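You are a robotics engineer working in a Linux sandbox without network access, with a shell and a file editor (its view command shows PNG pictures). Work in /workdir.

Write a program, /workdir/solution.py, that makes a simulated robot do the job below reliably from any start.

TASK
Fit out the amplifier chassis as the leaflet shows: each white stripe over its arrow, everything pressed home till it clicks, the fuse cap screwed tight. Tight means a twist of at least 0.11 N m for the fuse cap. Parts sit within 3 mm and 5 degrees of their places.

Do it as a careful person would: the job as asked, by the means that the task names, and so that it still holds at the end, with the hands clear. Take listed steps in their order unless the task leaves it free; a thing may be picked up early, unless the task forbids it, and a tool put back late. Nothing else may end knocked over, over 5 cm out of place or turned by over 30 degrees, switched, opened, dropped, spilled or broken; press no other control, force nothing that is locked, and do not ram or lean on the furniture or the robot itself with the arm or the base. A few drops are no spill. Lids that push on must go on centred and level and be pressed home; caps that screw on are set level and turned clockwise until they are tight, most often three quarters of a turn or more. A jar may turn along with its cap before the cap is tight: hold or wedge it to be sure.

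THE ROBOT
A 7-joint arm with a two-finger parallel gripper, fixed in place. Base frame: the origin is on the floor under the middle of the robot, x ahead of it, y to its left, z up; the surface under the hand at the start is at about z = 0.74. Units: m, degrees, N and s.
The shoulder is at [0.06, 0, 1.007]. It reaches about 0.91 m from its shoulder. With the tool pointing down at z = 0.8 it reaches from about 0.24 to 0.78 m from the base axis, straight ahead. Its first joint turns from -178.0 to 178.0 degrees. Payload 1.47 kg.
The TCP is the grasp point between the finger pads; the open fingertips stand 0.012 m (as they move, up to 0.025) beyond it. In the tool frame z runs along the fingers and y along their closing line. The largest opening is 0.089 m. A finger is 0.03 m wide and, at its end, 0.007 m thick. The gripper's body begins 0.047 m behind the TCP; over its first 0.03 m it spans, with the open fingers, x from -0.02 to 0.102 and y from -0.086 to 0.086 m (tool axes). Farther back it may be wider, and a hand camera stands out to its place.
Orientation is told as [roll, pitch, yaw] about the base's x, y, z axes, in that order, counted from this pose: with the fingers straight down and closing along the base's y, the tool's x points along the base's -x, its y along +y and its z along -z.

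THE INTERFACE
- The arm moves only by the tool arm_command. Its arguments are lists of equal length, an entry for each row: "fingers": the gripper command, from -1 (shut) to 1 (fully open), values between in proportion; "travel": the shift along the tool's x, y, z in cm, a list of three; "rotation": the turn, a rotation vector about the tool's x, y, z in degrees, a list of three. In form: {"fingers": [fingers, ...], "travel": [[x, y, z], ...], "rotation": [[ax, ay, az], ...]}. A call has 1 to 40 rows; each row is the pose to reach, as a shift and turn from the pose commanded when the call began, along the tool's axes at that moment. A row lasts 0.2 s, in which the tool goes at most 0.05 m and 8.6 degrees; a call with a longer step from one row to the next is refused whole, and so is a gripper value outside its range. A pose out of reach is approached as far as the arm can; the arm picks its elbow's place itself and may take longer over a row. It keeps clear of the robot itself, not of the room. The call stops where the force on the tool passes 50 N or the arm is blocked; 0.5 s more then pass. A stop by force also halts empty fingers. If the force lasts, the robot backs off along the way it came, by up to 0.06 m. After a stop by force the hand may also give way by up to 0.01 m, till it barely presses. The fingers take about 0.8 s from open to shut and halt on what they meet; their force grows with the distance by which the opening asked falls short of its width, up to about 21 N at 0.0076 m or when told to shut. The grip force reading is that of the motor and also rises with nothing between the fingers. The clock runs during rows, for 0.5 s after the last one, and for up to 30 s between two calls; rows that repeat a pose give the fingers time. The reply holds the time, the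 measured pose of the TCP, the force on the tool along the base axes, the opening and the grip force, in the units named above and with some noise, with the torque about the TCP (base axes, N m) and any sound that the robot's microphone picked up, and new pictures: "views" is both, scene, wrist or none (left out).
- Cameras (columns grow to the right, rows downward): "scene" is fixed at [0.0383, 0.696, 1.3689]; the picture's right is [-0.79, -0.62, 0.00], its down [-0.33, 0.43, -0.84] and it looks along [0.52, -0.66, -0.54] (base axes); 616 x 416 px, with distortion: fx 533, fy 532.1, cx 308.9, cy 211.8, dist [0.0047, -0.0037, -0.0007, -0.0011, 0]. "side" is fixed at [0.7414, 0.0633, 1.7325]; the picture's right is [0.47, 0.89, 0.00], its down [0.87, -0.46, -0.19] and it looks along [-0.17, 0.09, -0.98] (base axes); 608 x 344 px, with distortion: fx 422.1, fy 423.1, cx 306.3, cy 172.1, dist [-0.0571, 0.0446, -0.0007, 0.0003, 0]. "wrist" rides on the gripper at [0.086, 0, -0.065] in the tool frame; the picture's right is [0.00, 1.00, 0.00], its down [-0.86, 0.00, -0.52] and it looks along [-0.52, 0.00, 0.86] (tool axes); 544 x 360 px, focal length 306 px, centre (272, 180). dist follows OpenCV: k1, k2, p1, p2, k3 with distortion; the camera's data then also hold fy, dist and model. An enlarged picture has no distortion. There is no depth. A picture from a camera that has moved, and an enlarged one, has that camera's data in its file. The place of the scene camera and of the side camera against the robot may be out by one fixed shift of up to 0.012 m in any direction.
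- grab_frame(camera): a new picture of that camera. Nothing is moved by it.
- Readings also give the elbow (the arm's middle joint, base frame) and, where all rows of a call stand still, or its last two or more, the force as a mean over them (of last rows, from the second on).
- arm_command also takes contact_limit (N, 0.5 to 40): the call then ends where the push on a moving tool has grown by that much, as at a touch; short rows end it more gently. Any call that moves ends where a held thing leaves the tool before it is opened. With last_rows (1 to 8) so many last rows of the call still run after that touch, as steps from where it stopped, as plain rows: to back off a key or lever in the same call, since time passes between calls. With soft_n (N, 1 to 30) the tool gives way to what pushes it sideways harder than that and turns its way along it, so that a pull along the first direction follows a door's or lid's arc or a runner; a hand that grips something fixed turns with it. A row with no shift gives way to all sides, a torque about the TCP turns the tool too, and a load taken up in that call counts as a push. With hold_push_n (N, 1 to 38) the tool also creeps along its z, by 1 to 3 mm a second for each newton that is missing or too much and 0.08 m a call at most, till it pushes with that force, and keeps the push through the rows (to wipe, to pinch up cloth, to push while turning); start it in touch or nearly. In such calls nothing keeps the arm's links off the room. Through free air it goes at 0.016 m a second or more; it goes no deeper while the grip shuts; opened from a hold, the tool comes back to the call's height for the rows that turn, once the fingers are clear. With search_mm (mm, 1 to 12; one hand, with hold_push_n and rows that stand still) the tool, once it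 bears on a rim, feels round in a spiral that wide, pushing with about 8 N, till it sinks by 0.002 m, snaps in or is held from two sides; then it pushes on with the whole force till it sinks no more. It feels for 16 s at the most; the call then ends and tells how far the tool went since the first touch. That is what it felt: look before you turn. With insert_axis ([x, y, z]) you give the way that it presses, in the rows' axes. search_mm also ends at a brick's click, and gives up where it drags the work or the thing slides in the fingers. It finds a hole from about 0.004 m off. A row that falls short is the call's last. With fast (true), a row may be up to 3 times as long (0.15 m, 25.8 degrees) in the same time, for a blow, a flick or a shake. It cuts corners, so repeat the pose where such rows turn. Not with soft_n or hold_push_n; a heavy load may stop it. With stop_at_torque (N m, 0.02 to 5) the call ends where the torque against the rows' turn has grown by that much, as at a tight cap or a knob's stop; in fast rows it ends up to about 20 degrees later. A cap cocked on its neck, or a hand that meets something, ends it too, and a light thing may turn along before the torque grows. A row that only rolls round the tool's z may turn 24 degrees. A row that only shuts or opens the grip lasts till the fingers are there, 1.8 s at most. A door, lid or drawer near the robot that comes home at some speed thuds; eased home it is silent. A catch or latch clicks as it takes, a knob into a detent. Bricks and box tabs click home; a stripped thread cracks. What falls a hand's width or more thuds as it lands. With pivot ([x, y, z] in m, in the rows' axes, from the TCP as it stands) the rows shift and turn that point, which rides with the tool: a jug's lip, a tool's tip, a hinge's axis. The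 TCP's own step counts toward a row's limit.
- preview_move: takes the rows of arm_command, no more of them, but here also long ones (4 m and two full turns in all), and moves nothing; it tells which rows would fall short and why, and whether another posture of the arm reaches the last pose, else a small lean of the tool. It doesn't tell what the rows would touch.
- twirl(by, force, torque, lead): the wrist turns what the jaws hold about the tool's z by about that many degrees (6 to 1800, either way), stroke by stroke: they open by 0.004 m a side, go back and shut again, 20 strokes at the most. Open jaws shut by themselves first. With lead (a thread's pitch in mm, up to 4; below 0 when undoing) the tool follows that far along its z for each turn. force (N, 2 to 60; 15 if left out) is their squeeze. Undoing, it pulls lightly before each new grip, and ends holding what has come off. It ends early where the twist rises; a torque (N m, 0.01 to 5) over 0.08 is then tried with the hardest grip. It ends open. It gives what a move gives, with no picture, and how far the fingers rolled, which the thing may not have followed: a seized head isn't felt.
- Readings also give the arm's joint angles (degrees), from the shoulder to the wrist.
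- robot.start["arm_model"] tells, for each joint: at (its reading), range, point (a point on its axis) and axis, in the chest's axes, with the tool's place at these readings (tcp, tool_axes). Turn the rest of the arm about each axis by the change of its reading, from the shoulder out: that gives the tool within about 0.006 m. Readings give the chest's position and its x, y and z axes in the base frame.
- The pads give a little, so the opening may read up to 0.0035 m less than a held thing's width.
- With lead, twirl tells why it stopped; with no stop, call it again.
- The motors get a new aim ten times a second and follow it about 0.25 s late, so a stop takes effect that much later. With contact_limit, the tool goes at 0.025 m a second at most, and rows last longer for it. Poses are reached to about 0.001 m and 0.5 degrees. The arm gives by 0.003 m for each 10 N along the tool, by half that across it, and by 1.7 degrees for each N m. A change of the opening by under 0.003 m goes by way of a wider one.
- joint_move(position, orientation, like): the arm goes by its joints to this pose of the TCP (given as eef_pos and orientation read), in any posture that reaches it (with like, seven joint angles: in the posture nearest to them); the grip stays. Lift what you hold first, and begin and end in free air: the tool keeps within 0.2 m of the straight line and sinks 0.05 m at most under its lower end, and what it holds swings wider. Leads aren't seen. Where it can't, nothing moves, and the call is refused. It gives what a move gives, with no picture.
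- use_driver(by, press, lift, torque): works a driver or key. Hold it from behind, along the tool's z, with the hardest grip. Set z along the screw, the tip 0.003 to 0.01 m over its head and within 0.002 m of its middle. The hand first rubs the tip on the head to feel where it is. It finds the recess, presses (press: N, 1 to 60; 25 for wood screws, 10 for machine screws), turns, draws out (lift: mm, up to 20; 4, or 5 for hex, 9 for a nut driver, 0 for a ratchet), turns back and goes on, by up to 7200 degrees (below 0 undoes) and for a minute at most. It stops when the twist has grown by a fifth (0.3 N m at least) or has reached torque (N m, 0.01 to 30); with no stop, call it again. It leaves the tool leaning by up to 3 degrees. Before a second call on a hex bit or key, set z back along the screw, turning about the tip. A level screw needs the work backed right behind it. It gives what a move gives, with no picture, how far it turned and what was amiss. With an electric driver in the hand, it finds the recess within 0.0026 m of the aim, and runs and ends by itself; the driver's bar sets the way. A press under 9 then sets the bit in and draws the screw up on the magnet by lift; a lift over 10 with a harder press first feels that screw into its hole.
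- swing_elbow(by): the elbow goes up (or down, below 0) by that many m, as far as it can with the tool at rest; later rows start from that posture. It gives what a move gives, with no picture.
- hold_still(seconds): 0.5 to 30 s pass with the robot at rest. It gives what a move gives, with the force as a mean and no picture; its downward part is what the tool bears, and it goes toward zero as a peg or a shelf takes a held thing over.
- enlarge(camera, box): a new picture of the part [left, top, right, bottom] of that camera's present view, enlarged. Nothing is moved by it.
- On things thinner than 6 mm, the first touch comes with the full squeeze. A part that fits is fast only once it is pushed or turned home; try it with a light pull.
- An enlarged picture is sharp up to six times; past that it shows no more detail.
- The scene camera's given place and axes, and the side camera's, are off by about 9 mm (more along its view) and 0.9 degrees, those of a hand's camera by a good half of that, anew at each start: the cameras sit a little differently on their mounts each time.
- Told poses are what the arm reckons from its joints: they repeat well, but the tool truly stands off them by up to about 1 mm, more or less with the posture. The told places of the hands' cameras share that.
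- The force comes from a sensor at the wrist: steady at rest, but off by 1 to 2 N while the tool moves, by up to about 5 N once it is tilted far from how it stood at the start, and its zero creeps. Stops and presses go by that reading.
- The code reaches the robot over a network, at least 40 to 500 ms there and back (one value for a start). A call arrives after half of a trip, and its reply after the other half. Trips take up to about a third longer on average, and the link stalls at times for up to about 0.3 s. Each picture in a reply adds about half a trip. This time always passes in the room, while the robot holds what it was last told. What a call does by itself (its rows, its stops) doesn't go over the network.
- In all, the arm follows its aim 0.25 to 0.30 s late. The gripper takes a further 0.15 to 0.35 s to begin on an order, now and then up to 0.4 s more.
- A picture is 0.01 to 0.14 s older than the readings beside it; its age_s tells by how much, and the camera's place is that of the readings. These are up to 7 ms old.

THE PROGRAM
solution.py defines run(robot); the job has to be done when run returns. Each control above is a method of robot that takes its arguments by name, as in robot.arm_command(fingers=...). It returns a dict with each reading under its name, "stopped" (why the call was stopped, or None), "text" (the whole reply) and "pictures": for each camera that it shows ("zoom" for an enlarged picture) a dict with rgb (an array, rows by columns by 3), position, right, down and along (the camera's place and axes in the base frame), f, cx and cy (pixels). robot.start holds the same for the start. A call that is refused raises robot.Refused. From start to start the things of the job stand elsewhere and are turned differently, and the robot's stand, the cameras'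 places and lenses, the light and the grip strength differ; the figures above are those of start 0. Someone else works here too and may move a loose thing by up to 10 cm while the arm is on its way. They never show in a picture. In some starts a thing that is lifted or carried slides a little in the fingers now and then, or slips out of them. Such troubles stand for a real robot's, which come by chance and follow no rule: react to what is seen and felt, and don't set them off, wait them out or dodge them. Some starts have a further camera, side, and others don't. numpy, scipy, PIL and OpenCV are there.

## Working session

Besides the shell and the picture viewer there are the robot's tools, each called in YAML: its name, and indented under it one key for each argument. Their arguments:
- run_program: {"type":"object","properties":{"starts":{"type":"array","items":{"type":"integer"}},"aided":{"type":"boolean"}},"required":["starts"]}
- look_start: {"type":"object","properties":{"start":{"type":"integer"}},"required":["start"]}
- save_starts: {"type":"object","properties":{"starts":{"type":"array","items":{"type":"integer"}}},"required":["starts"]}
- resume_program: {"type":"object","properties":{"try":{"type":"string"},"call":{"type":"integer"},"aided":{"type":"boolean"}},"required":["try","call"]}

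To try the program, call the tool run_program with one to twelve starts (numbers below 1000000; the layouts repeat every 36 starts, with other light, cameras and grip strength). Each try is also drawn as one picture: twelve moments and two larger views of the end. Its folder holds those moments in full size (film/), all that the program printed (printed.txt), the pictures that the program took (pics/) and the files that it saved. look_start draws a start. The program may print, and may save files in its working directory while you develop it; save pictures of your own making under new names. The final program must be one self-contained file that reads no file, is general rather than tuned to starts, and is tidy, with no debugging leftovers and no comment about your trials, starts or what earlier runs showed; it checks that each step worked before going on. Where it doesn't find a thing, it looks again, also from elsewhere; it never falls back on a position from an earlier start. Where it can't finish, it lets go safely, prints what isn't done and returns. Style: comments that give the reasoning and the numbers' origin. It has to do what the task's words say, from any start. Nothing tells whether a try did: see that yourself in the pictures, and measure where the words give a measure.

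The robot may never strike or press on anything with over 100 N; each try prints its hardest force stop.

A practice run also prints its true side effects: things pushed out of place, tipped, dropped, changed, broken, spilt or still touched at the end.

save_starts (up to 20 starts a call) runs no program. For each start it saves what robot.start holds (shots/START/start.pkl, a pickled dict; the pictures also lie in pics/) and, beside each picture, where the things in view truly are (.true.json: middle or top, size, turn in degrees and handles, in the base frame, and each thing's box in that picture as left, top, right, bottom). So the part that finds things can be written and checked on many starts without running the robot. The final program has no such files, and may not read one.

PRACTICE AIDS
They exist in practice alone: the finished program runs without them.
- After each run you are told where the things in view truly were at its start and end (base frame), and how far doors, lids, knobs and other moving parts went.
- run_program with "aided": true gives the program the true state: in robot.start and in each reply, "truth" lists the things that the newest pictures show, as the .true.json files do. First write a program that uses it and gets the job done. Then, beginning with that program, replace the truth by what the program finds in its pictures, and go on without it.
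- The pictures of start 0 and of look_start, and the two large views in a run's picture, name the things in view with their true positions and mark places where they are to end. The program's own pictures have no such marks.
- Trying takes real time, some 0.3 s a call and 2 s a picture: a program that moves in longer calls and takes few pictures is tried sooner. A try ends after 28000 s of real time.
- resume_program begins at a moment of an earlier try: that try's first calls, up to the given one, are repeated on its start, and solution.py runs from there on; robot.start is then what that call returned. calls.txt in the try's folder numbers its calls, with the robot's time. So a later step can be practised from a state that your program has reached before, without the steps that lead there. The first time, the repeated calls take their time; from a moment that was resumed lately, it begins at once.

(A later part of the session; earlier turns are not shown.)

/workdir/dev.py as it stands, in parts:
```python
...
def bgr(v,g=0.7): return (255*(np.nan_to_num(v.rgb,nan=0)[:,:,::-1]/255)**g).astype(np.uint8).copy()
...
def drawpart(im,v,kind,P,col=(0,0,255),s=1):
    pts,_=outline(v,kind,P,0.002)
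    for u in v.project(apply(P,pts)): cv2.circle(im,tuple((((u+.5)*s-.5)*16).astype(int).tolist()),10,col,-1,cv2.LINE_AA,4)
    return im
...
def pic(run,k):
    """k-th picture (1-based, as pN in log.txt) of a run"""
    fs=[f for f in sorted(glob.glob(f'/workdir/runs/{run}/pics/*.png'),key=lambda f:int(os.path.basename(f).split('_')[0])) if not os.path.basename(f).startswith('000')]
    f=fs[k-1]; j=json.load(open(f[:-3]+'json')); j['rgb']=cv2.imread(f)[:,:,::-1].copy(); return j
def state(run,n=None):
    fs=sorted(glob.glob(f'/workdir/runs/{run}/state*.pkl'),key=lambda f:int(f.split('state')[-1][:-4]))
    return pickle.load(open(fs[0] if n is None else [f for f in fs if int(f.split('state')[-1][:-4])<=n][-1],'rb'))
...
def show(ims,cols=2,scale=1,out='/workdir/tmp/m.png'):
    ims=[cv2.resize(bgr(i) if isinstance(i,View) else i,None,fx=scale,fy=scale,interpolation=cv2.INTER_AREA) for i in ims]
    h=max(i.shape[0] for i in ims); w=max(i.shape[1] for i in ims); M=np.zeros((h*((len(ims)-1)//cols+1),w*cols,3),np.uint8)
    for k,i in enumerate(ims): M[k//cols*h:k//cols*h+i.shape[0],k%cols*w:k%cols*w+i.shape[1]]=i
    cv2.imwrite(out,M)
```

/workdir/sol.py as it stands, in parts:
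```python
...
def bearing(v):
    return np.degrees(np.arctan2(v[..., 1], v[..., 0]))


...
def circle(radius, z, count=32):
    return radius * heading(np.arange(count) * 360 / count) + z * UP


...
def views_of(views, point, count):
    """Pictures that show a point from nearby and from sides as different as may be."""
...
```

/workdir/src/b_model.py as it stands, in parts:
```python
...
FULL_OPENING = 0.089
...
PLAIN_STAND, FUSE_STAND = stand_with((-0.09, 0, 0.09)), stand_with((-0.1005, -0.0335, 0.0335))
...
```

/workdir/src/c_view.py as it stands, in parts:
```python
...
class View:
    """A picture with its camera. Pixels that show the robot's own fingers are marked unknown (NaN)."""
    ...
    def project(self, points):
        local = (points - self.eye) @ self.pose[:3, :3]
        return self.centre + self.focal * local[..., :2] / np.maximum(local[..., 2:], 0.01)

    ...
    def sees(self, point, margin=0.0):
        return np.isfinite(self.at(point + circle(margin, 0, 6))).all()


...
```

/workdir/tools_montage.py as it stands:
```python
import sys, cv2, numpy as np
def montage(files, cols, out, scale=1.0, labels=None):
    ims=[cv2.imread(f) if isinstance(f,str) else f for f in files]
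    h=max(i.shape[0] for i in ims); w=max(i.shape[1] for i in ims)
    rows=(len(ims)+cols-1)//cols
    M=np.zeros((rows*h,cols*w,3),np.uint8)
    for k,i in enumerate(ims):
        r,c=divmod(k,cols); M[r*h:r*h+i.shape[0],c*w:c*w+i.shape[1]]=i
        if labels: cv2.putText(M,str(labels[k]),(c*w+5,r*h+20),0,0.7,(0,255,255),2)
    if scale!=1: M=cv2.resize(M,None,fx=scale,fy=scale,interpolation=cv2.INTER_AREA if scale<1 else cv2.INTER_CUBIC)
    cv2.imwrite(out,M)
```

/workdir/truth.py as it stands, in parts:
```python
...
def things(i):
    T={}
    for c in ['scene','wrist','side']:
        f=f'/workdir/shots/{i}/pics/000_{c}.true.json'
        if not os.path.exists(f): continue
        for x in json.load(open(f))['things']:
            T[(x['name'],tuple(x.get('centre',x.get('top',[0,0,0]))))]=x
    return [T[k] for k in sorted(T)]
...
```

```bash
cd /workdir && cat src/c_view.py src/d_relief.py
```

```text
# ---------------------------------------------------------------- pictures

class View:
    """A picture with its camera. Pixels that show the robot's own fingers are marked unknown (NaN)."""

    def __init__(self, picture, mount=np.eye(4), balance=(0, 1), opening=None):
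        self.told = np.eye(4)
        self.told[:3] = np.column_stack([picture[key] for key in ("right", "down", "along", "position")])
        self.pose = self.told @ mount
        self.focal = picture["f"]
        self.centre = np.array([picture["cx"], picture["cy"]]) - 0.5
        self.rgb = picture["rgb"].astype(np.float32)
        # What lies below the floor is unknown too: the end of a part that is sunk in a hole.
        self.balance, self.tones, self.floor = balance, None, 0.0
        for low, high in [] if opening is None else finger_boxes(opening):
            # The allowance is for the camera's uncertain seat; the pads' inner faces get less of it.
            box = corners(np.subtract(low, (0.003, 0.0015, 0.003)), np.add(high, (0.003, 0.0015, 0.003)))
            self.hide(apply(self.told @ inv(CAMERA), box))

    def hide(self, points):
        """Marks all that lies behind a convex body as unknown."""
        mask = np.zeros(self.rgb.shape[:2], np.uint8)
        cv2.fillConvexPoly(mask, cv2.convexHull(self.project(points).round().astype(np.int32)), 1)
        self.rgb[mask > 0], self.tones = np.nan, None

    @property
    def eye(self):
        return self.pose[:3, 3]

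    def project(self, points):
        local = (points - self.eye) @ self.pose[:3, :3]
        return self.centre + self.focal * local[..., :2] / np.maximum(local[..., 2:], 0.01)

    def rays(self, pixels):
        """The rays through these pixels, each of unit depth."""
        flat = (pixels - self.centre) / self.focal
        return flat @ self.pose[:3, :2].T + self.pose[:3, 2]

    def at(self, points, image=None):
        """What the picture, or a layer made from it, shows at these points of the room."""
        return sample(self.rgb if image is None else image, np.where(points[..., 2:] > self.floor, self.project(points), -9))

    def sees(self, point, margin=0.0):
        return np.isfinite(self.at(point + circle(margin, 0, 6))).all()


def sample(image, pixels):
    flat = np.clip(pixels.reshape(-1, 2), -9, 9000).astype(np.float32)
    # OpenCV takes no more than 32767 places in a row, so they are folded into rows of 1024.
    folded = np.resize(flat, (len(flat) // 1024 + 1, 1024, 2))
    values = cv2.remap(image, folded, None, cv2.INTER_LINEAR, borderValue=(np.nan,) * 4)
    return values.reshape((-1,) + image.shape[2:])[:len(flat)].reshape(pixels.shape[:-1] + image.shape[2:])


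def known_mean(values, weights=1.0, axis=0, doubt=1e-6):
    """The weighted mean of the known values; doubt is the weight of an extra zero."""
    weights = np.isfinite(values) * weights
    return (np.nan_to_num(values) * weights).sum(axis) / (weights.sum(axis) + doubt)


def peaks(score, apart, count):
    """Rows and columns of the highest local maxima."""
    top = np.argwhere((score == ndimage.maximum_filter(score, apart)) & (score > 0))
    return top[np.argsort(-score[tuple(top.T)])[:count]]


# ---------------------------------------------------------------- the chassis

def socket_face(points):
    """Brightness of a socket's top, in its own frame: eight pin holes and the keyed middle hole on white."""
    def outside(centre, radius):
        return ramp(norm(points[..., :2] - centre[:2], axis=-1), radius - 0.0004, radius + 0.0004)

    face = outside(np.zeros(2), 0.0043) * outside(np.array([0, -0.0042]), 0.0013)
    for pin in 0.0087 * heading(22.5 + 45 * np.arange(8)):
        face = face * outside(pin, 0.0014)
    return face.astype(np.float32)


def spot_chassis(view):
    """The chassis pose that best explains a picture's white discs, and how well (0 to 1).

    The picture is laid flat at the height of the sockets, so only the true chassis has their pattern at
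    its true size; the drawings on the leaflet do not.
    """
    step = 0.003
    grid = lattice(0.6, 0.9, step) + (0.4, 0, TABLE + SOCKET_TOP)
    light = np.log(view.at(grid).mean(-1) + 10)
    radius = norm(lattice(0.027, 0.027, step), axis=-1)

    def ring(inner, outer):
        kernel = ((radius >= inner) & (radius <= outer)).astype(np.float32)
        blind = cv2.filter2D(np.isnan(light).astype(np.float32), -1, kernel) > 0.5
        return np.where(blind, np.nan, cv2.filter2D(np.nan_to_num(light), -1, kernel / kernel.sum()))

    face = ring(0.006, 0.015)
    disc = np.nan_to_num(ramp(face - ring(0.020, 0.027), 0.1, 0.55) * ramp(face - ring(0, 0.0035), -0.1, 0.1))
    disc = cv2.dilate(disc.astype(np.float32), np.ones((2, 2))) * 0.5 + disc * 0.5
    found = grid[tuple(peaks(disc, 7, 40).T)]
    best = (0.0, np.eye(4))
    # Any two discs may be any two sockets; the other four then say whether that is so.
    for a, b in itertools.permutations(found, 2):
        for p, q in itertools.combinations(SOCKETS, 2):
            if abs(norm(b - a) - norm(q - p)) < 0.008:
                guess = pose((a + b) / 2) @ spin(bearing(b - a) - bearing(q - p)) @ pose(-(p + q) / 2)
                score = known_mean(sample(disc, (apply(guess, SOCKETS) - grid[0, 0])[:, :2] / step), doubt=0.01)
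                best = best_of([best, (score, guess)])
    return best


def sight_socket(view, socket, reach):
    """The pixel at which an empty socket's middle is seen, within reach of its expected pose; or None."""
    step, half = 0.0004, 0.0128
    patch = view.at(apply(socket, lattice(half + reach, half + reach, step))).mean(-1)
    if np.isnan(patch).mean() > 0.2:
        return None
    inner = lattice(half, half, step)
    mask = (norm(inner, axis=-1) < half + 0.002).astype(np.float32)
    fit = np.nan_to_num(cv2.matchTemplate(np.nan_to_num(patch), socket_face(inner), cv2.TM_CCOEFF_NORMED, mask=mask),
                        posinf=0, neginf=0)
    i, j = np.unravel_index(fit.argmax(), fit.shape)
    if fit[i, j] < 0.65 or not 0 < min(i, j) <= max(i, j) < len(fit) - 1:
        return None
    shift = np.array([j + vertex(*fit[i, j - 1:j + 2]), i + vertex(*fit[i - 1:i + 2, j])]) - len(fit) // 2
    return view.project(apply(socket, np.r_[shift * step, 0]))


def calibrate(views, chassis):
    """The chassis pose and the hand camera's true seat, from the sockets as seen from several sides.

    Returns them with the number of sightings that agree to half a millimetre.
    """
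    mount, agreed = np.eye(4), 0
    for reach in (0.016, 0.003):
        seen = [(view, socket, sight_socket(view, chassis @ pose(socket), reach))
                for view in views for socket in SOCKETS]
        seen = [entry for entry in seen if entry[2] is not None]
        if len(seen) < 8:
            break

        def misfit(x):
            for view in views:
                view.pose = view.told @ pose(x[3:6] / 1000, x[6:])
            moved = chassis @ pose((*x[:2] / 1000, 0), x[2] * UP)
            errors = [(view.project(apply(moved, socket)) - pixel) / view.focal * norm(view.eye - moved[:3, 3])
                      for view, socket, pixel in seen]
            # In mm. Weak ties keep the camera's seat near what is told of it.
            return np.r_[np.ravel(errors) * 1000, x[3:6] * 0.02, x[6:] * 0.1]

        fit = least_squares(misfit, np.r_[np.zeros(3), mount[:3, 3] * 1000, turn_of(mount)], loss="soft_l1", f_scale=0.3)
        agreed = int((norm(misfit(fit.x)[:-6].reshape(-1, 2), axis=1) < 0.5).sum())
        chassis = chassis @ pose((*fit.x[:2] / 1000, 0), fit.x[2] * UP)
        mount = pose(fit.x[3:6] / 1000, fit.x[6:])
    return chassis, mount, agreed


# ---------------------------------------------------------------- everything on the table

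def relief(views):
    """Points on whatever rises above the table, by stereo between neighbouring pictures taken from above.

    Only edges and print give points; that is enough to keep the hand away from the things that bear them.
    """
    grains = []
    for view in views:
        # Contrast is evened out locally, because the arm's shadow falls elsewhere in each picture.
        light = cv2.resize(tones(view)[..., 0], None, fx=0.5, fy=0.5, interpolation=cv2.INTER_AREA)
        detail = light - cv2.GaussianBlur(light, (7, 7), 2)
        grains.append(np.nan_to_num(detail / np.sqrt(cv2.blur(detail**2, (3, 3)) + 0.03**2), nan=9))
    size = grains[0].shape[::-1]
    edge = corners((0, 0), size).astype(np.float32)
    # Depths from the floor to 0.15 m under the camera, in steps of under a pixel between next neighbours.
    steps = np.arange(120)
    nearness = np.interp(steps, steps[[0, -1]], (1 / 1.25, 1 / 0.15))
    clouds = []
    for view, grain in zip(views, grains):
        support = np.zeros((len(steps),) + grain.shape, np.float32)
        for i in np.argsort([norm(view.eye - other.eye) for other in views])[1:6]:
            seen = (views[i].project(view.eye + view.rays(2 * edge + 0.5) / nearness[:, None, None]) - 0.5) / 2
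            for layer, there in zip(support, seen.astype(np.float32)):
                warped = cv2.warpPerspective(grains[i], cv2.getPerspectiveTransform(there, edge), size, borderValue=9)
                # A neighbour that disagrees counts for nothing, since the point may be hidden from it.
                layer += np.maximum(0.7 - cv2.blur((warped - grain)**2, (5, 5)), 0)
        best = support.argmax(0).clip(1, len(steps) - 2)
        before, at, after = (np.take_along_axis(support, best[None] + k, 0)[0] for k in (-1, 0, 1))
        rival = (support * (abs(steps[:, None, None] - best) > 3)).max(0)
        sure = (at > 0.8) & (at > rival + 0.35) & (abs(grain) > 0.5) & (grain < 9)
        depth = 1 / np.interp(best + vertex(before, at, after), steps, nearness)
        points = view.eye + view.rays(2 * np.argwhere(sure)[:, ::-1] + 0.5) * depth[sure][:, None]
        # Leads and cloth lie lower than this, and so do most errors of points on the table itself.
        clouds.append(points[points[:, 2] > TABLE + 0.012])
    # A point counts if two more pictures give one within 6 mm of it.
    points = np.vstack(clouds)
    votes = sum(KDTree(cloud).query(points, distance_upper_bound=0.006)[0] < 1 for cloud in clouds)
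    return points[votes >= 3]


def find_stands(views, region):
    """The two stands, each as its kind and pose."""
    step = norm(region[0, 1] - region[0, 0])
    places = region + (TABLE + STAND_TOP) * UP
    wood = colour_map(views, places, "wood")
    spots = lattice(0.16, 0.16, step)
    scores = []
    # The floor has the colour of wood too, so there must be none right round the stand.
    for angle in range(0, 180, 3):
        beyond = (abs(apply(spin(-angle), spots)[..., :2]) - STAND_HALF).max(-1)
        inside, outside = beyond < 0, (beyond > 0.004) & (beyond < 0.02)
        scores.append(cv2.filter2D(wood, -1, inside / inside.sum() - outside / outside.sum()))
    score, angle = np.max(scores, 0), 3 * np.argmax(scores, 0)
    stands = []
    for peak in map(tuple, peaks(score - 0.3, int(0.1 / step), 4)):
        near, fits = views_of(views, places[peak], 8), []
        for kind, turn in ((PLAIN_STAND, 0), (FUSE_STAND, 0), (FUSE_STAND, 180)):
            guess = pose(places[peak], (angle[peak] + turn) * UP)
            where, share = fit_part(near, kind, guess, (5, 5, 0.1, 0.01, 0.01, 3))
            fits.append((share * score[peak], kind, where))
        stands.append(best_of(fits))
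    return [(kind, where) for share, kind, where in sorted(stands, key=lambda entry: -entry[0])[:2] if share > 0.15]


def leaflet(points):
    """Points all over the leaflet, an A3 card that leans at 60 degrees; its top lies beyond the survey's sight."""
    points = points[points[:, 2] > TABLE + 0.07][::3]
    best = points[:0]
    for slope in pose(TABLE * UP) @ spin(np.arange(360)) @ pose(turn=(0, -60, 0)):
        # The slope's x runs up the card, so the points on the card share their z.
        local = apply(inv(slope), points)
        layer = np.bincount((local[:, 2] / 0.008 + 400).astype(int), minlength=1).argmax()
        on = local[abs(local[:, 2] / 0.008 + 399.5 - layer) < 0.7]
        if len(on) > max(len(best), 60):
            best, card = on, slope
    if not len(best):
        return best
    (left, right), depth = np.percentile(best[:, 1], (1, 99)), np.median(best[:, 2])
    # Its upper part is added, from 0.1 m up the card to a little beyond its edges.
    middle = (0.21 - depth / np.tan(np.radians(60)), (left + right) / 2, depth)
    return apply(card, lattice(0.11, (right - left) / 2 + 0.01, 0.003).reshape(-1, 3) + middle)
```

```bash
cd /workdir && cat src/d_part.py; cat dev.py t_bench.py t_plan.py; ls runs
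```

```text
# ---------------------------------------------------------------- finding parts

def tones(view):
    """Brightness, greenness and warmth of each pixel, as logarithms, so that shade changes only the first."""
    if view.tones is None:
        red, green, blue = np.log(view.rgb + 6).transpose(2, 0, 1)
        plain = np.dstack([cv2.GaussianBlur((red + green + blue) / 3, (3, 3), 0.6),
                           cv2.GaussianBlur(green - (red + blue) / 2, (5, 5), 1.0),
                           cv2.GaussianBlur(red - blue, (5, 5), 1.0)])
        view.tones = ((plain - view.balance[0]) * view.balance[1]).astype(np.float32)
    return view.tones


def outline(view, kind, where, spacing):
    """Points along the part's visible edges, in its own frame, with their normals in the picture."""
    points, normals = [], []
    scale = view.focal / norm(view.eye - kind.middle(where))
    for shape in kind.shapes:
        pixels = view.project(apply(where, shape))
        loop = cv2.convexHull(pixels.astype(np.float32), returnPoints=False)[:, 0]
        loop = np.r_[loop, loop[0]]
        sides = np.diff(pixels[loop], axis=0)
        way = np.r_[0, np.cumsum(norm(sides, axis=1))]
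        stops = np.arange(0, way[-1], spacing * scale)
        points.append(np.column_stack([np.interp(stops, way, column) for column in shape[loop].T]))
        normals.append(unit(sides[np.searchsorted(way, stops, "right") - 1] @ [[0, -1], [1, 0]]))
    points, normals = np.vstack(points), np.vstack(normals)
    # An edge is hidden where the line from it to the camera runs through the part itself.
    sight = points + np.multiply.outer(np.geomspace(0.001, 0.08, 14), unit(apply(inv(where), view.eye) - points))
    hidden = (norm(sight[..., :2], axis=-1) < kind.radius_at(sight[..., 2]) - 0.0005).any(0)
    return points[~hidden], normals[~hidden]


def nearest_edges(view, points, normals, reach):
    """For each point of the room: the nearest clear edge along its normal, and how clear it is (0 to 1, or NaN)."""
    pixels = view.project(points)
    span = max(reach * view.focal / norm(view.eye - points.mean(0)), 2.0)
    offsets = np.linspace(-span, span, 2 * int(min(span, 10)) + 5)
    line = pixels[:, None] + offsets[:, None] * normals[:, None]
    across, along = normals[:, None] * max(0.8, span / 10), normals[:, None] @ [[0, -1], [1, 0]]
    change = sum(sample(tones(view), line + across + k * along) - sample(tones(view), line - across + k * along)
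                 for k in (-1.5, 0, 1.5)) / 3
    # Hue counts for more than brightness, since shadows have edges too.
    contrast = norm(change * (1, 3, 1), axis=-1)
    seen = np.isfinite(contrast[:, len(offsets) // 2]) & (points[:, 2] > view.floor)
    contrast = np.nan_to_num(contrast, nan=9.0)
    before, at, after = contrast[:, :-2], contrast[:, 1:-1], contrast[:, 2:]
    clear = np.where((at >= before) & (at > after) & (at < 9), at**2 / (at**2 + 0.12**2), 0)
    best = (clear * np.exp(-0.7 * (offsets[1:-1] / span)**2)).argmax(1)
    pick = np.arange(len(points)), best
    shift = offsets[best + 1] + vertex(before[pick], at[pick], after[pick]) * (offsets[1] - offsets[0])
    return pixels + shift[:, None] * normals, np.where(seen, clear[pick], np.nan)


def fit_part(views, kind, guess, doubt, reaches=(6, 4, 3, 2, 1.5, 1)):
    """Pulls the part's outline onto the edges in the pictures. Returns the pose and the share of outline found.

    doubt: how far the guess may be off along its x, y, z (mm) and about them (degrees).
    reaches: how far to look for edges in each round (mm); for a thin part, less.
    """
    centre = pose(kind.length / 2 * UP)

    def placed(x):
        return guess @ centre @ pose(x[..., :3] / 1000, x[..., 3:]) @ inv(centre)

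    x, share = np.zeros(6), 0.0
    for reach in np.multiply(reaches, min(1, kind.radius / 0.006)):
        nudged = placed(x + np.eye(7, 6, -1) * 0.1)
        slopes, errors, clear, grain = [], [], [], []
        for view in views:
            points, normals = outline(view, kind, nudged[0], min(0.0025, kind.radius / 3))
            room = apply(nudged, points)
            edges, strength = nearest_edges(view, room[0], normals, reach / 1000)
            millimetres = norm(view.eye - room[0], axis=1) / view.focal * 1000
            gaps = ((edges - view.project(room)) * normals).sum(-1) * millimetres
            slopes.append((gaps[0] - gaps[1:]).T / 0.1)
            errors.append(gaps[0])
            clear.append(strength)
            grain.append(0.25 + 0.6 * millimetres)
        slopes, errors, clear, grain = map(np.concatenate, (slopes, errors, clear, grain))
        step = np.zeros(6)
        for _ in range(5):
            # Neighbouring points share their errors, so each counts as if it were good to 2 mm only.
            weights = np.nan_to_num(clear) / (1 + ((errors - slopes @ step) / (0.4 * grain + reach / 5))**2) / 2**2
            prior = 1 / np.square(doubt)
            step = np.linalg.solve(slopes.T * weights @ slopes + np.diag(prior), slopes.T * weights @ errors - prior * x)
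        x = x + step
        share = known_mean(clear * ramp(abs(errors - slopes @ step) / grain, 1.7, 0.8), doubt=5)
    return placed(x), float(share)


def colour_balance(views, chassis):
    """The offset and gain that make tones the same in any light.

    Afterwards the green mat, which is most of what lies round the chassis, has no greenness and no warmth,
    the white sockets have a brightness of 1, and the black transformers a greenness of -0.11.
    """
    def shown(points):
        values = np.vstack([view.at(apply(chassis, points).reshape(-1, 3), tones(view)) for view in views])
        return values[np.isfinite(values).all(1)]

    around = shown(lattice(0.24, 0.2, 0.01))
    mat = np.median(around, 0)
    for spread in (4, 2, 1, 1):
        mat = np.median(around[norm((around - mat) / (0.3, 0.04, 0.08), axis=1) < spread], 0)
    white = np.median(shown(SOCKETS[:, None] + circle(0.0135, 0, 8)), 0)
    tops = [lattice(0.015, 0.006, 0.003) + (np.add(low, high) / 2 + high[2] / 2 * UP) for low, high in CHASSIS_BOXES[2:4]]
    black = np.median(shown(np.array(tops)), 0)
    return np.array([(white[0] - 1, mat[1], mat[2]), (1, 0.11 / np.clip(mat[1] - black[1], 0.05, 0.16), 1)])


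def is_colour(values, colour):
    """How well tones fit a colour (0 to 1; NaN where unknown)."""
    low, high = np.array(COLOURS[colour], np.float32).T
    beyond = np.maximum(low - values, values - high) / np.float32((0.3, 0.05, 0.15))
    return np.clip(1 - beyond, 0, 1).prod(-1)


def colour_map(views, places, colour):
    """How much of this colour the pictures agree on at these places; steep lines of sight count most."""
    shown = [is_colour(view.at(places, tones(view)), colour) for view in views]
    steep = [unit(view.eye - places)[..., 2]**8 for view in views]
    return known_mean(np.array(shown), np.array(steep), doubt=0.05).astype(np.float32)


def likeness(views, kind, feet, axes):
    """For each of many poses: how well the part's colours show there, and stop at its edges (0 to 1)."""
    sides = [(colour, outline) for colour, outline in kind.bands if colour in COLOURS]
    shown, weights = [], []
    for view in views:
        sight = unit(view.eye - feet - axes * kind.length / 2)
        end_on = (sight * axes).sum(-1)
        facing = unit(sight - end_on[:, None] * axes)
        across = np.cross(axes, facing)

        def share(colour, spots):
            points = [feet + z * axes + x * facing + y * across for z, x, y in spots]
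            return is_colour(view.at(np.array(points), tones(view)), colour).mean(0)

        scores, areas = [], []
        for colour, outline in sides:
            (low, radius), high = outline[0], outline[-1, 0]
            heights = np.linspace(low, high, 9)[[1, 4, 7]]
            inside = share(colour, [(z, 0.75 * radius, y * radius) for z in heights for y in (-0.65, 0.65)])
            outside = share(colour, [(z, 0, y * radius) for z in heights[::2] for y in (-1.35, 1.35)])
            scores.append(inside * (1 - 0.6 * outside))
            # A band seen nearly end on is a sliver or hidden; black is hard to tell in a part's own shade.
            areas.append(ramp(abs(end_on), 0.98, 0.6 if colour == "black" else 0.85))
        # A second circle on top is a hole, which shows another colour.
        rim = circle(kind.radius, kind.length if kind.discs else kind.length - 0.005, 8)[:, [2, 0, 1]]
        inside = share(kind.top, rim * (1, 0.68, 0.68))
        outside = share(kind.top, rim[2:7] * (1, 1.35, 1.35))
        if len(kind.discs) > 1:
            outside = np.maximum(outside, share(kind.top, rim[:1] * (1, 0, 0)))
        shown.append(scores + [inside * (1 - 0.6 * outside)])
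        weights.append(areas + [ramp(end_on, 0.5, 0.9)])
    shown, weights = np.array(shown), np.array(weights)
    # Every feature that can be seen has to be there: a geometric mean.
    evidence = np.minimum((weights * np.isfinite(shown)).sum(0), 1.5)
    return np.exp(known_mean(np.log(known_mean(shown, weights) + 0.03), evidence)) * ramp(evidence.sum(0), 0, 1)


def views_of(views, point, count):
    """Pictures that show a point from nearby and from sides as different as may be."""
    near = [view for view in views if view.sees(point, 0.035)] or [view for view in views if view.sees(point)]
    near = sorted(near, key=lambda view: norm(view.eye - point))[:2 * count]
    picked = near[:1]
    while len(picked) < min(count, len(near)):
        picked.append(max(near, key=lambda view: min(norm(view.eye - other.eye) for other in picked)))
    return picked


def pose_doubt(tilt):
    """How far a resting part may be from a first guess; its frame has x up if it lies, z up if it stands."""
    return (4, 4, 3, 3, 3, 0.01) if tilt < 5 else (3, 4, 4, 12, 4, 0.01) if abs(tilt - 90) < 5 else (6, 6, 6, 12, 12, 0.01)


def search(views, kind, region, rests, allowed):
    """Likely poses of a part, as (score, pose).

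    region: a level grid of places. rests: the (tilt, surface height) pairs to try. allowed: a test of a point.
    Patches of the part's colours give places; colours give the direction; edges give the pose and the verdict.
    """
    step = norm(region[0, 1] - region[0, 0])
    guesses = []
    for tilt, surface in rests:
        upright = tilt % 180 == 0
        marks = [(colour, outline[:, 0].mean()) for colour, outline in kind.bands if colour in COLOURS]
        marks = [(kind.top, kind.length - 0.002)] + marks[:1] if upright else marks[-2:]
        lean = np.radians(tilt)
        axes = heading(np.arange(0, 1 if upright else 360, 12)) * np.sin(lean) + UP * np.cos(lean)
        shifts = lattice(0.4 * kind.radius, 0.4 * kind.radius, kind.radius * (0.1 if upright else 0.2)).reshape(-1, 1, 3)
        for colour, height in marks:
            places = region + (surface + kind.foot_height(tilt) + height * np.cos(lean)) * UP
            patch = colour_map(views, places, colour)
            patch = (cv2.GaussianBlur(patch, None, 0.5 * kind.radius / step)
                     - 0.8 * cv2.GaussianBlur(patch, None, 1.3 * kind.radius / step))
            for place in list(filter(allowed, places[tuple(peaks(patch - 0.02, 5, 300).T)]))[:25]:
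                near = views_of(views, place, 6)
                feet = (place + shifts - height * axes).reshape(-1, 3)
                tried = np.tile(axes, (len(shifts), 1))
                if near:
                    score = likeness(near, kind, feet, tried)
                    guesses.append((score.max(), frame(feet[score.argmax()], tried[score.argmax()], (0.01, 0, 1)), tilt))
    found = []
    for score, guess, tilt in sorted(guesses, key=lambda entry: -entry[0]):
        if score > 0.2 and len(found) < 20 and all(norm(guess[:3, 3] - where[:3, 3]) > 0.003 for _, where in found):
            near = views_of(views, kind.middle(guess), 6)
            # A second round lets a fit that has started off badly go on from where it got to.
            found.append(examine(near, kind, examine(near, kind, guess, pose_doubt(tilt))[1], pose_doubt(tilt)))
    return found


def examine(views, kind, guess, doubt):
    """Fits a part to pictures, and scores the outcome by edges and colours together (0 to 1)."""
    if not views:
        return 0.0, guess
    where, edges = fit_part(views, kind, guess, doubt)
    return edges * np.sqrt(likeness(views, kind, where[None, :3, 3], where[None, :3, 2])[0]), where


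def read_stripe(view, kind, where):
    """The angle about the part's axis at which its stripe shows, and how clearly (0 for not at all)."""
    # Centring the part on its outline in this very picture keeps the camera's errors out of the angle.
    where, _ = fit_part([view], kind, where, (1, 1, 0.5, 0.5, 0.5, 0.01), (1.5, 1))
    eye = apply(inv(where), view.eye) - kind.stripe.mean() * UP
    # The stripe is 3 mm (10 degrees) wide and stands 0.8 mm proud; it is read at half that height.
    angles = bearing(eye) + np.arange(-80, 80.1, 0.5)
    places = (kind.radius + 0.0004) * heading(angles) + np.multiply.outer(np.linspace(*kind.stripe, 9), UP)[:, None]
    white = np.log(view.at(apply(where, places)).min(-1) + 10)
    white = np.median(ndimage.uniform_filter1d(np.nan_to_num(white, nan=9), 5), 0)
    # Unlike a highlight, it has a sharp edge on both sides.
    rise, fall = white[16:-16] - white[:-32], white[16:-16] - white[32:]
    ridge = np.minimum(rise, fall) * (white[16:-16] < 6)
    middle = ridge.argmax()
    around = slice(middle, middle + 33)
    level = np.clip((white[around] - max(white[middle], white[middle + 32])) / max(ridge[middle], 0.01), 0.3, 0.7) - 0.3
    angle = (angles[around] * level).sum() / (level.sum() + 1e-9)
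    return angle, ridge[middle] * ramp(norm(eye[:2]) / norm(eye), 0.1, 0.3)
import glob,pickle,sys,os,time,json,importlib
import numpy as np,cv2
np.set_printoptions(precision=4,suppress=True,linewidth=200)
src=''.join(open(f).read() for f in sorted(glob.glob('/workdir/src/*.py')))
open('/workdir/sol.py','w').write(src)
from sol import *
import sol,truth
from tools_montage import montage
RUNS={int(d.split('start')[1]):d for d in sorted(glob.glob('/workdir/runs/009_*')+glob.glob('/workdir/runs/01[01]_*')) if os.path.exists(d+'/cal2.pkl')}
def load(d,pat,mount=np.eye(4),bal=(0,1)):
    out=[]
    for f in sorted(glob.glob(f'{d}/{pat}.pkl')):
        k=pickle.load(open(f,'rb')); v=View(k['pic'],mount,bal,k['width']); v.name=os.path.basename(f)[:-4]; v.truth=k['truth'] or []; v.T=k['T']; v.q=k['q']; out.append(v)
    return out
def alltruth(views):
    T={}
    for v in views:
        for t in v.truth:
            if 'centre' in t: T[(t['name'],round(t['centre'][0],2),round(t['centre'][1],2))]=t
    return list(T.values())
def bgr(v,g=0.7): return (255*(np.nan_to_num(v.rgb,nan=0)[:,:,::-1]/255)**g).astype(np.uint8).copy()
KINDS={'fuse':FUSE,'fuse cap':CAP,'capacitor can':CAPACITOR,'short valve':SHORT,'tall valve':TALL,'rectifier valve':RECTIFIER,'valve shield':SHIELD}
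def drawpart(im,v,kind,P,col=(0,0,255),s=1):
    pts,_=outline(v,kind,P,0.002)
    for u in v.project(apply(P,pts)): cv2.circle(im,tuple((((u+.5)*s-.5)*16).astype(int).tolist()),10,col,-1,cv2.LINE_AA,4)
    return im
RUNS2={int(d.split('start')[1]):d for d in sorted(glob.glob('/workdir/runs/015_*'))}
def prep(d):
    """views (calibrated, balanced), chassis, truth list"""
    f='/workdir/tmp/prep_%s.pkl'%os.path.basename(d)
    if not os.path.exists(f):
        V=load(d,'s??'); C=load(d,'cal?')
        ch=max((spot_chassis(v) for v in V[len(V)//2-1:len(V)//2+2]+[V[len(V)//6]]),key=lambda e:e[0])[1]
        ch,X,n=calibrate(V+C,ch); pickle.dump((ch,X,colour_balance(V+C,ch)),open(f,'wb'))
    ch,X,bal=pickle.load(open(f,'rb')); V=load(d,'s??',X,bal)
    return V,ch,alltruth(V)
def pic(run,k):
    """k-th picture (1-based, as pN in log.txt) of a run"""
    fs=[f for f in sorted(glob.glob(f'/workdir/runs/{run}/pics/*.png'),key=lambda f:int(os.path.basename(f).split('_')[0])) if not os.path.basename(f).startswith('000')]
    f=fs[k-1]; j=json.load(open(f[:-3]+'json')); j['rgb']=cv2.imread(f)[:,:,::-1].copy(); return j
def state(run,n=None):
    fs=sorted(glob.glob(f'/workdir/runs/{run}/state*.pkl'),key=lambda f:int(f.split('state')[-1][:-4]))
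    return pickle.load(open(fs[0] if n is None else [f for f in fs if int(f.split('state')[-1][:-4])<=n][-1],'rb'))
def vw(run,k,opening=None):
    st=state(run); return View(pic(run,k),st['mount'],st['balance'],opening)
def show(ims,cols=2,scale=1,out='/workdir/tmp/m.png'):
    ims=[cv2.resize(bgr(i) if isinstance(i,View) else i,None,fx=scale,fy=scale,interpolation=cv2.INTER_AREA) for i in ims]
    h=max(i.shape[0] for i in ims); w=max(i.shape[1] for i in ims); M=np.zeros((h*((len(ims)-1)//cols+1),w*cols,3),np.uint8)
    for k,i in enumerate(ims): M[k//cols*h:k//cols*h+i.shape[0],k%cols*w:k%cols*w+i.shape[1]]=i
    cv2.imwrite(out,M)
from dev import *
def one(s):
    V,ch,T=prep(RUNS2[s]); P=pickle.load(open('tmp/rel%d.pkl'%s,'rb')); t0=time.time()
    sol.relief=lambda v:P
    b=Bench(); b.chassis=ch; b.take_stock(V); out='%d'%s
    name={v:k for k,v in KINDS.items()}
    for p in b.parts:
        G=[t for t in T if t['name']==name[p.kind]]
        g=min(G,key=lambda g:norm(p.middle-g['centre']))
        out+=' %s %.0f/%.0f'%(p.kind.name[:5],norm(p.middle-g['centre'])*1e3,tilt_of(p.pose)-g['tilt'])
    pickle.dump((ch,[(k is FUSE_STAND,w) for k,w in b.stands],[(name[p.kind],p.pose) for p in b.parts],b.clutter,b.clearings,T),open('tmp/bench%d.pkl'%s,'wb'))
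    return out+' miss %s clear %d %.0fs'%([k.name for k in b.missing()],len(b.clearings),time.time()-t0)
if __name__=='__main__':
    cv2.setNumThreads(1)
    from multiprocessing import Pool
    with Pool(2) as p:
        for o in p.imap(one,[int(a) for a in sys.argv[1:]] or sorted(RUNS2)): print(o,flush=True)
from dev import *
class R:
    def __init__(s,st): s.start=st
def bench(s):
    ch,S,P,cl,clr,T=pickle.load(open('tmp/bench%d.pkl'%s,'rb'))
    f=Fitter(R(truth.start(0))); b=f.bench
    b.chassis=ch; b.stands=[(FUSE_STAND if k else PLAIN_STAND,w) for k,w in S]; b.parts=[Part(KINDS[n],w) for n,w in P]; b.clutter=cl; b.clearings=clr
    for p in b.parts:
        if p.upright: p.pose=pose(p.middle)@pose(-p.kind.length/2*UP)
    return f,T
def one(s):
    f,T=bench(s); b=f.bench; out='%d:'%s; rng=np.random.default_rng(s); t0=time.time()
    for step in STEPS:
        seat=b.seat(step); part=f.select(step[0]); out+='\n  %-6s t%2.0f r%.2f'%(part.kind.name[:6],tilt_of(part.pose),norm((part.middle-SHOULDER)[:2]))
        for it in range(4):
            if part.upright and not part.aligned: part.aligned=True; part.pose=part.pose@spin(rng.uniform(0,360))
            pl=f.planner(part); picks=pl.picks(part); c,i,place,goal=pl.best_move(part.kind,picks,f.offers(part,seat,pl))
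            if place is None: out+=' NONE(%d picks)'%len(picks[0]); break
            out+=' ->%s %.1f(pick %.1f lean %d%s)'%(place.name,c,picks[1][i],picks[3][i],' N'*int(picks[2][i]<part.kind.width+.01))
            part.pose=goal
            if place is seat: break
        part.pose=seat.pose; part.fitted=True
    return out+' %.0fs'%(time.time()-t0)
if __name__=='__main__':
    cv2.setNumThreads(1)
    from multiprocessing import Pool
    with Pool(2) as p:
        for o in p.imap(one,[int(a) for a in sys.argv[1:]] or sorted(RUNS2)): print(o,flush=True)
003_start0
004_start0
005_start0
006_start0
008_start0
009_start0
009_start1
009_start10
009_start11
009_start2
009_start3
009_start4
009_start5
009_start6
009_start7
009_start8
009_start9
010_start12
010_start13
010_start14
010_start15
010_start16
010_start17
010_start18
010_start19
010_start2
010_start36
010_start39
010_start6
011_start20
011_start21
011_start22
011_start23
011_start24
011_start25
011_start26
011_start27
011_start28
011_start29
011_start30
011_start31
012_start0
013_start0
014_start0
015_start11
015_start16
015_start23
015_start25
015_start26
015_start29
015_start30
015_start32
015_start35
015_start4
016_start0
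016_start1
016_start2
017_start0
017_start1
018_start0
018_start1
018_start2
018_start3
018_start5
018_start7
```

```bash
cd /workdir && cat runs/018_start3/log.txt | cut -c1-220 | tail -40; echo ------; cat runs/018_start5/log.txt | cut -c1-220 | tail -30
```

```text
   3    8 p0    joint_move [] [2.5, -33.5, -0.3, 126.1, 0.0, 87.3, -40.9]
  13   20 p4    swing_elbow [] [30.7, -48.9, 9.2, 150.8, 11.6, 47.0, -9.1]
  18   25 p6    swing_elbow [] [59.4, -48.5, 6.8, 150.7, 8.8, 46.9, -6.7]
  53   78 p24 [195 49] stock [('capaci', 91), ('rectif', 89), ('tall v', 89), ('short ', 1), ('shield', 0), ('short ', 0), ('fuse c', 3), ('tall v', 89), ('fuse', 34)] missing [] 2
  53   78 p24 [195 49] == step fuse
  57  116 p26 !! locate the fuse is not where it was thought to be
  59  124 p26    swing_elbow [] [4.2, -48.1, -10.8, 150.1, -13.9, 47.1, 10.9]
 100  167 p47 Traceback (most recent call last):
  File "solution.py", line 1712, in run
    try: _run(_Robot(robot))
         ~~~~^^^^^^^^^^^^^^^
  File "solution.py", line 1627, in run
    fitter.do(step)
    ~~~~~~~~~^^^^^^
  File "solution.py", line 1666, in new
    try: r=old(self,*a,**k)
           ~~~^^^^^^^^^^^^^
  File "solution.py", line 1604, in do
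    self.survey()
    ~~~~~~~~~~~^^
  File "solution.py", line 1372, in survey
    self.bench.take_stock([View(picture, self.mount, self.balance, FULL_OPENING) for picture in pictures])
    ~~~~~~~~~~~~~~~~~~~~~^^^^^^^^^^^^^^^^^^^^^^^^^^^^^^^^^^^^^^^^^^^^^^^^^^^^^^^^^^^^^^^^^^^^^^^^^^^^^^^^^
  File "solution.py", line 1666, in new
    try: r=old(self,*a,**k)
           ~~~^^^^^^^^^^^^^
  File "solution.py", line 1225, in take_stock
    self.stands, self.clutter = find_stands(views, region), relief(views)
                                ~~~~~~~~~~~^^^^^^^^^^^^^^^
  File "solution.py", line 732, in find_stands
    where, share = fit_part(near, kind, guess, (5, 5, 0.1, 0.01, 0.01, 3))
                   ~~~~~~~~^^^^^^^^^^^^^^^^^^^^^^^^^^^^^^^^^^^^^^^^^^^^^^^
  File "solution.py", line 1676, in fit_part
    r=_fp(views,kind,guess,*a); _D.fit=(r[1],guess,r[0]); return r
  File "solution.py", line 511, in fit_part
    slopes, errors, clear, grain = map(np.concatenate, (slopes, errors, clear, grain))
    ^^^^^^^^^^^^^^^^^^^^^^^^^^^^
ValueError: need at least one array to concatenate

------
   3    9 p0    joint_move [] [9.3, -10.3, -0.1, 109.3, 0.0, 81.2, -23.7]
  15   23 p5    swing_elbow [] [53.2, -48.8, 8.9, 150.6, 12.2, 47.5, -9.5]
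  52   80 p24 [175 49] stock [('rectif', 89), ('short ', 1), ('capaci', 92), ('tall v', 89), ('shield', 0), ('short ', 0), ('fuse c', 1), ('tall v', 90), ('fuse', 89)] missing [] 2
  52   80 p24 [175 49] == step fuse
  56  120 p25    swing_elbow [] [68.5, 27.5, -33.0, 100.9, 14.2, 42.6, 20.5]
  58  127 p25    swing_elbow [] [66.9, 17.1, -33.7, 116.6, 23.8, 32.2, 152.5]
  59  127 p26 locate fuse sc 0.41 0.40 err[421.2  43.1 -12.3] tilt 89.4/0 aligned [616. 423. 747.]
  59  127 p26 plan NONE 0
  59  127 p26 !! carry there is no way to move the fuse
  65  152 p28 locate fuse sc 0.47 0.45 err[421.1  42.2 -11.8] tilt 89.4/0 aligned [616. 422. 747.]
  65  152 p28 plan NONE 0
  65  152 p28 !! carry there is no way to move the fuse
  70  168 p30 locate fuse sc 0.39 0.37 err[421.8  42.1 -12.1] tilt 89.6/0 aligned [617. 422. 747.]
  70  168 p30 plan NONE 0
  70  168 p30 !! carry there is no way to move the fuse
  70  168 p30 aborted
```

```bash
cd /workdir && ./px <<'E'
from dev import *
ims=[]
for s in (3,5):
    run='018_start%d'%s
    st=state(run); V=[View(pic(run,k),st['mount'],st['balance'],FULL_OPENING) for k in range(1,22)]
    T=[t for t in truth.things(s) if t['name']=='fuse'][0]; c=np.array(T['centre'])
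    print(s,c,[(k,(w[:3,3]).round(3),round(float(bearing(w[:3,1])))) for k,w in st['stands']],[ (t['name'],t['centre'],t.get('yaw')) for t in truth.things(s) if 'stand' in t['name'] or 'block' in t['name'] or 'rack' in t['name']])
    near=views_of(V,c,3); print(len([v for v in V if v.sees(c)]))
    for v in near[:2]:
        im=bgr(v)
        for k,w in st['stands']: drawpart(im,v,FUSE_STAND if k else PLAIN_STAND,w)
        cv2.circle(im,tuple(v.project(c).astype(int).tolist()),12,(255,0,0),1); ims.append(im)
show(ims,2)
E
```

```text
3 [0.294 0.35  0.759] [(True, array([0.365, 0.423, 0.758]), -134), (False, array([0.712, 0.111, 0.757]), -135)] []
8
5 [0.195 0.38  0.759] [(True, array([0.265, 0.45 , 0.758]), -135), (False, array([0.58 , 0.107, 0.758]), -137)] [('valve stand', [0.582, 0.108, 0.749], -47.0)]
9
```

View /workdir/tmp/m.png

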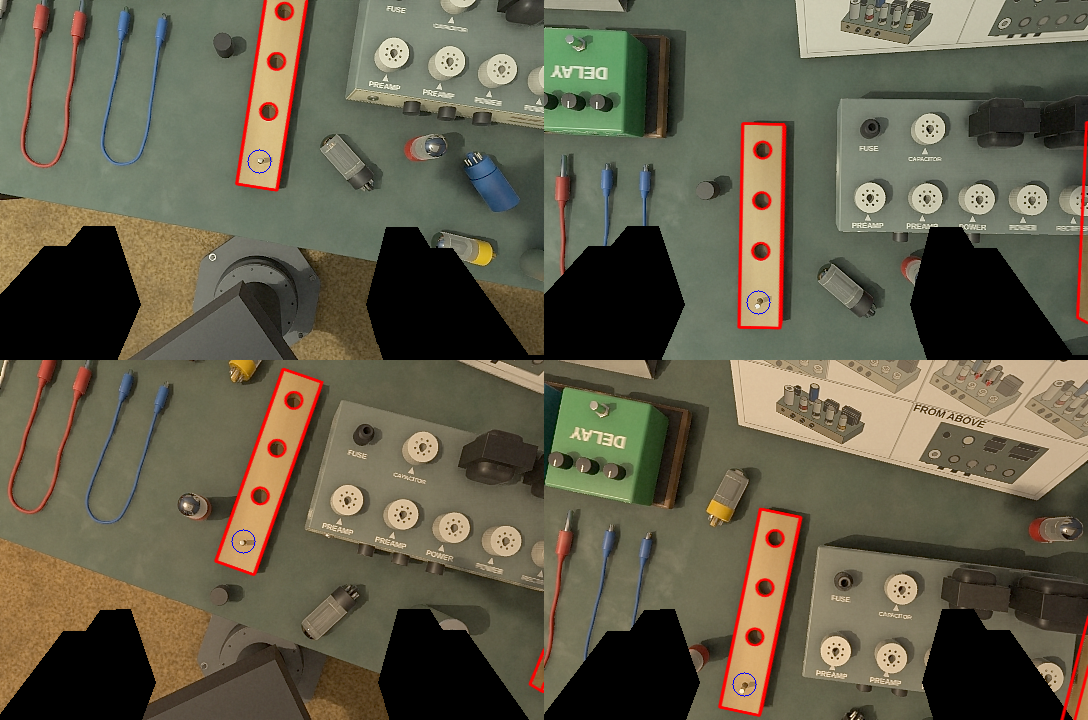

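```bash
cd /workdir && grep -n -B8 -A6 '!!' runs/018_start7/log.txt | cut -c1-200; echo; grep -n -B12 -A6 '!!' runs/018_start1/log.txt | cut -c1-160
```

```text
117- 262  628 p86 feel socket True probes 1.0
118- 268  640 p88    stripe -2.2 c1.30 facing 20
119- 268  640 p88    stripe 180.9 c0.18 facing 111
120- 268  640 p88 locate tall valve sc 0.59 err[-0.  -0.3 -0.7] tilt 0.0/0 stripe -1.9 aligned [604. 326. 845.]
121- 268  640 p88 home True [-0.2 -0.  -1.4] turn -2.2
122- 268  640 p88 [797 89] == step tall valve
123- 272  648 p90 locate tall valve sc 0.75 0.38 err[ 0.4 -0.3 -0.3] tilt 91.0/91 dir -0.6  [553. 101. 756.]
124- 272  648 p90 plan 17.4 pick 12.3 lean 75 hole [412. 481. 744.]
125: 275  658 p91 !! approach the tall valve has moved
126- 279  666 p93 locate tall valve sc 0.01 0.01 ..0.85 err[-1.4  0.2  0.6] tilt 88.9/91 dir 8.4  [631. 113. 757.]
127- 279  666 p93 plan 9.0 pick 4.9 lean 55 hole [449. 537. 744.]
128- 284  681 p94 approach share 0.59 [-0.1 -1.2  0. ] err[-1.5 -1.   0.6] tilt 88.9/91 dir 8.5 open 14 miss [ 0.4  0.4 -0.2] [ 23.8  28.6  -8.3 119.6 102.1   7.9  74.3]
129- 286  685 p94 picked w 30.4
130- 289  694 p95 grip share 0.75 foot [ 0.2 -0.  -0.1] [ 0.  -0.3 -0. ] err[-0.7 -1.2  3. ] tilt 0.1/2
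131- 290  694 p96 sight [-0.4  0.2  0. ] 0.90

87- 204  506 p65 locate short valve sc 0.70 err[-0.1  0.5 -1.5] tilt 0.0/0 stripe 0.9 aligned [486. -76. 833.]
88- 204  506 p65 home True [ 0.5 -0.5 -2.2] turn 1.0
89- 204  506 p65 [666 71] == step shield
90- 208  515 p67 locate shield sc 0.62 err[ 0.1  0.1 -0.5] tilt 0.0/0 aligned [ 342. -264.  778.]
91- 208  515 p67 plan 0.8 pick 0.2 lean 0 socket [486. -11. 798.]
92- 212  526 p68 approach share 0.40 [ 0.1 -0.  -0. ] err[ 0.2  0.1 -0.5] tilt 0.0/0 open 14 miss [-0.1 -0.4  0.1] [-21.9   2.5 -21.1 145.8   1.8  32.   45.2]
93- 214  529 p68 picked w 39.9
94- 217  537 p69 grip share 0.51 foot [0.4 0.1 0.2] [ 0.  -0.5  0. ] err[-0.6  1.2 -0. ] tilt 0.1/0
95- 218  537 p70 sight [0. 0. 0.] 
96- 221  546 p70     probe aim [0. 0.] at [ 0.5 -0.2 15. ] F [0.1 0.  0.5] stop 
97- 221  546 p70 feel socket True probes 1.0
98- 222  548 p70     probe aim [ 0.5 -0.2] at [ 0.6 -0.1 14.4] F [-0.4  0.1  0. ] stop 
99: 223  551 p70 !! put the shield did not go into the socket
100- 223  551 p70 plan 7.0 pick 0.0 lean 0 mat [558. 192. 740.]
101- 225  555 p71 grip share 0.31 foot [ 0.2 -0.   0.4] [-0.  -0.2  0. ] err[-0.4  1.  -0.4] tilt 0.4/1
102- 226  555 p72 sight [0. 0. 0.] 
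103- 229  559 p72     probe aim [0. 0.] at [ 0.3  0.5 -0. ] F [-0.2  0.1  0. ] stop 
104- 229  559 p72 feel mat True probes 1.0
105- 235  569 p74 locate shield sc 0.61 err[-0.   0.1 -0.5] tilt 0.0/0 aligned [559. 191. 778.]
```

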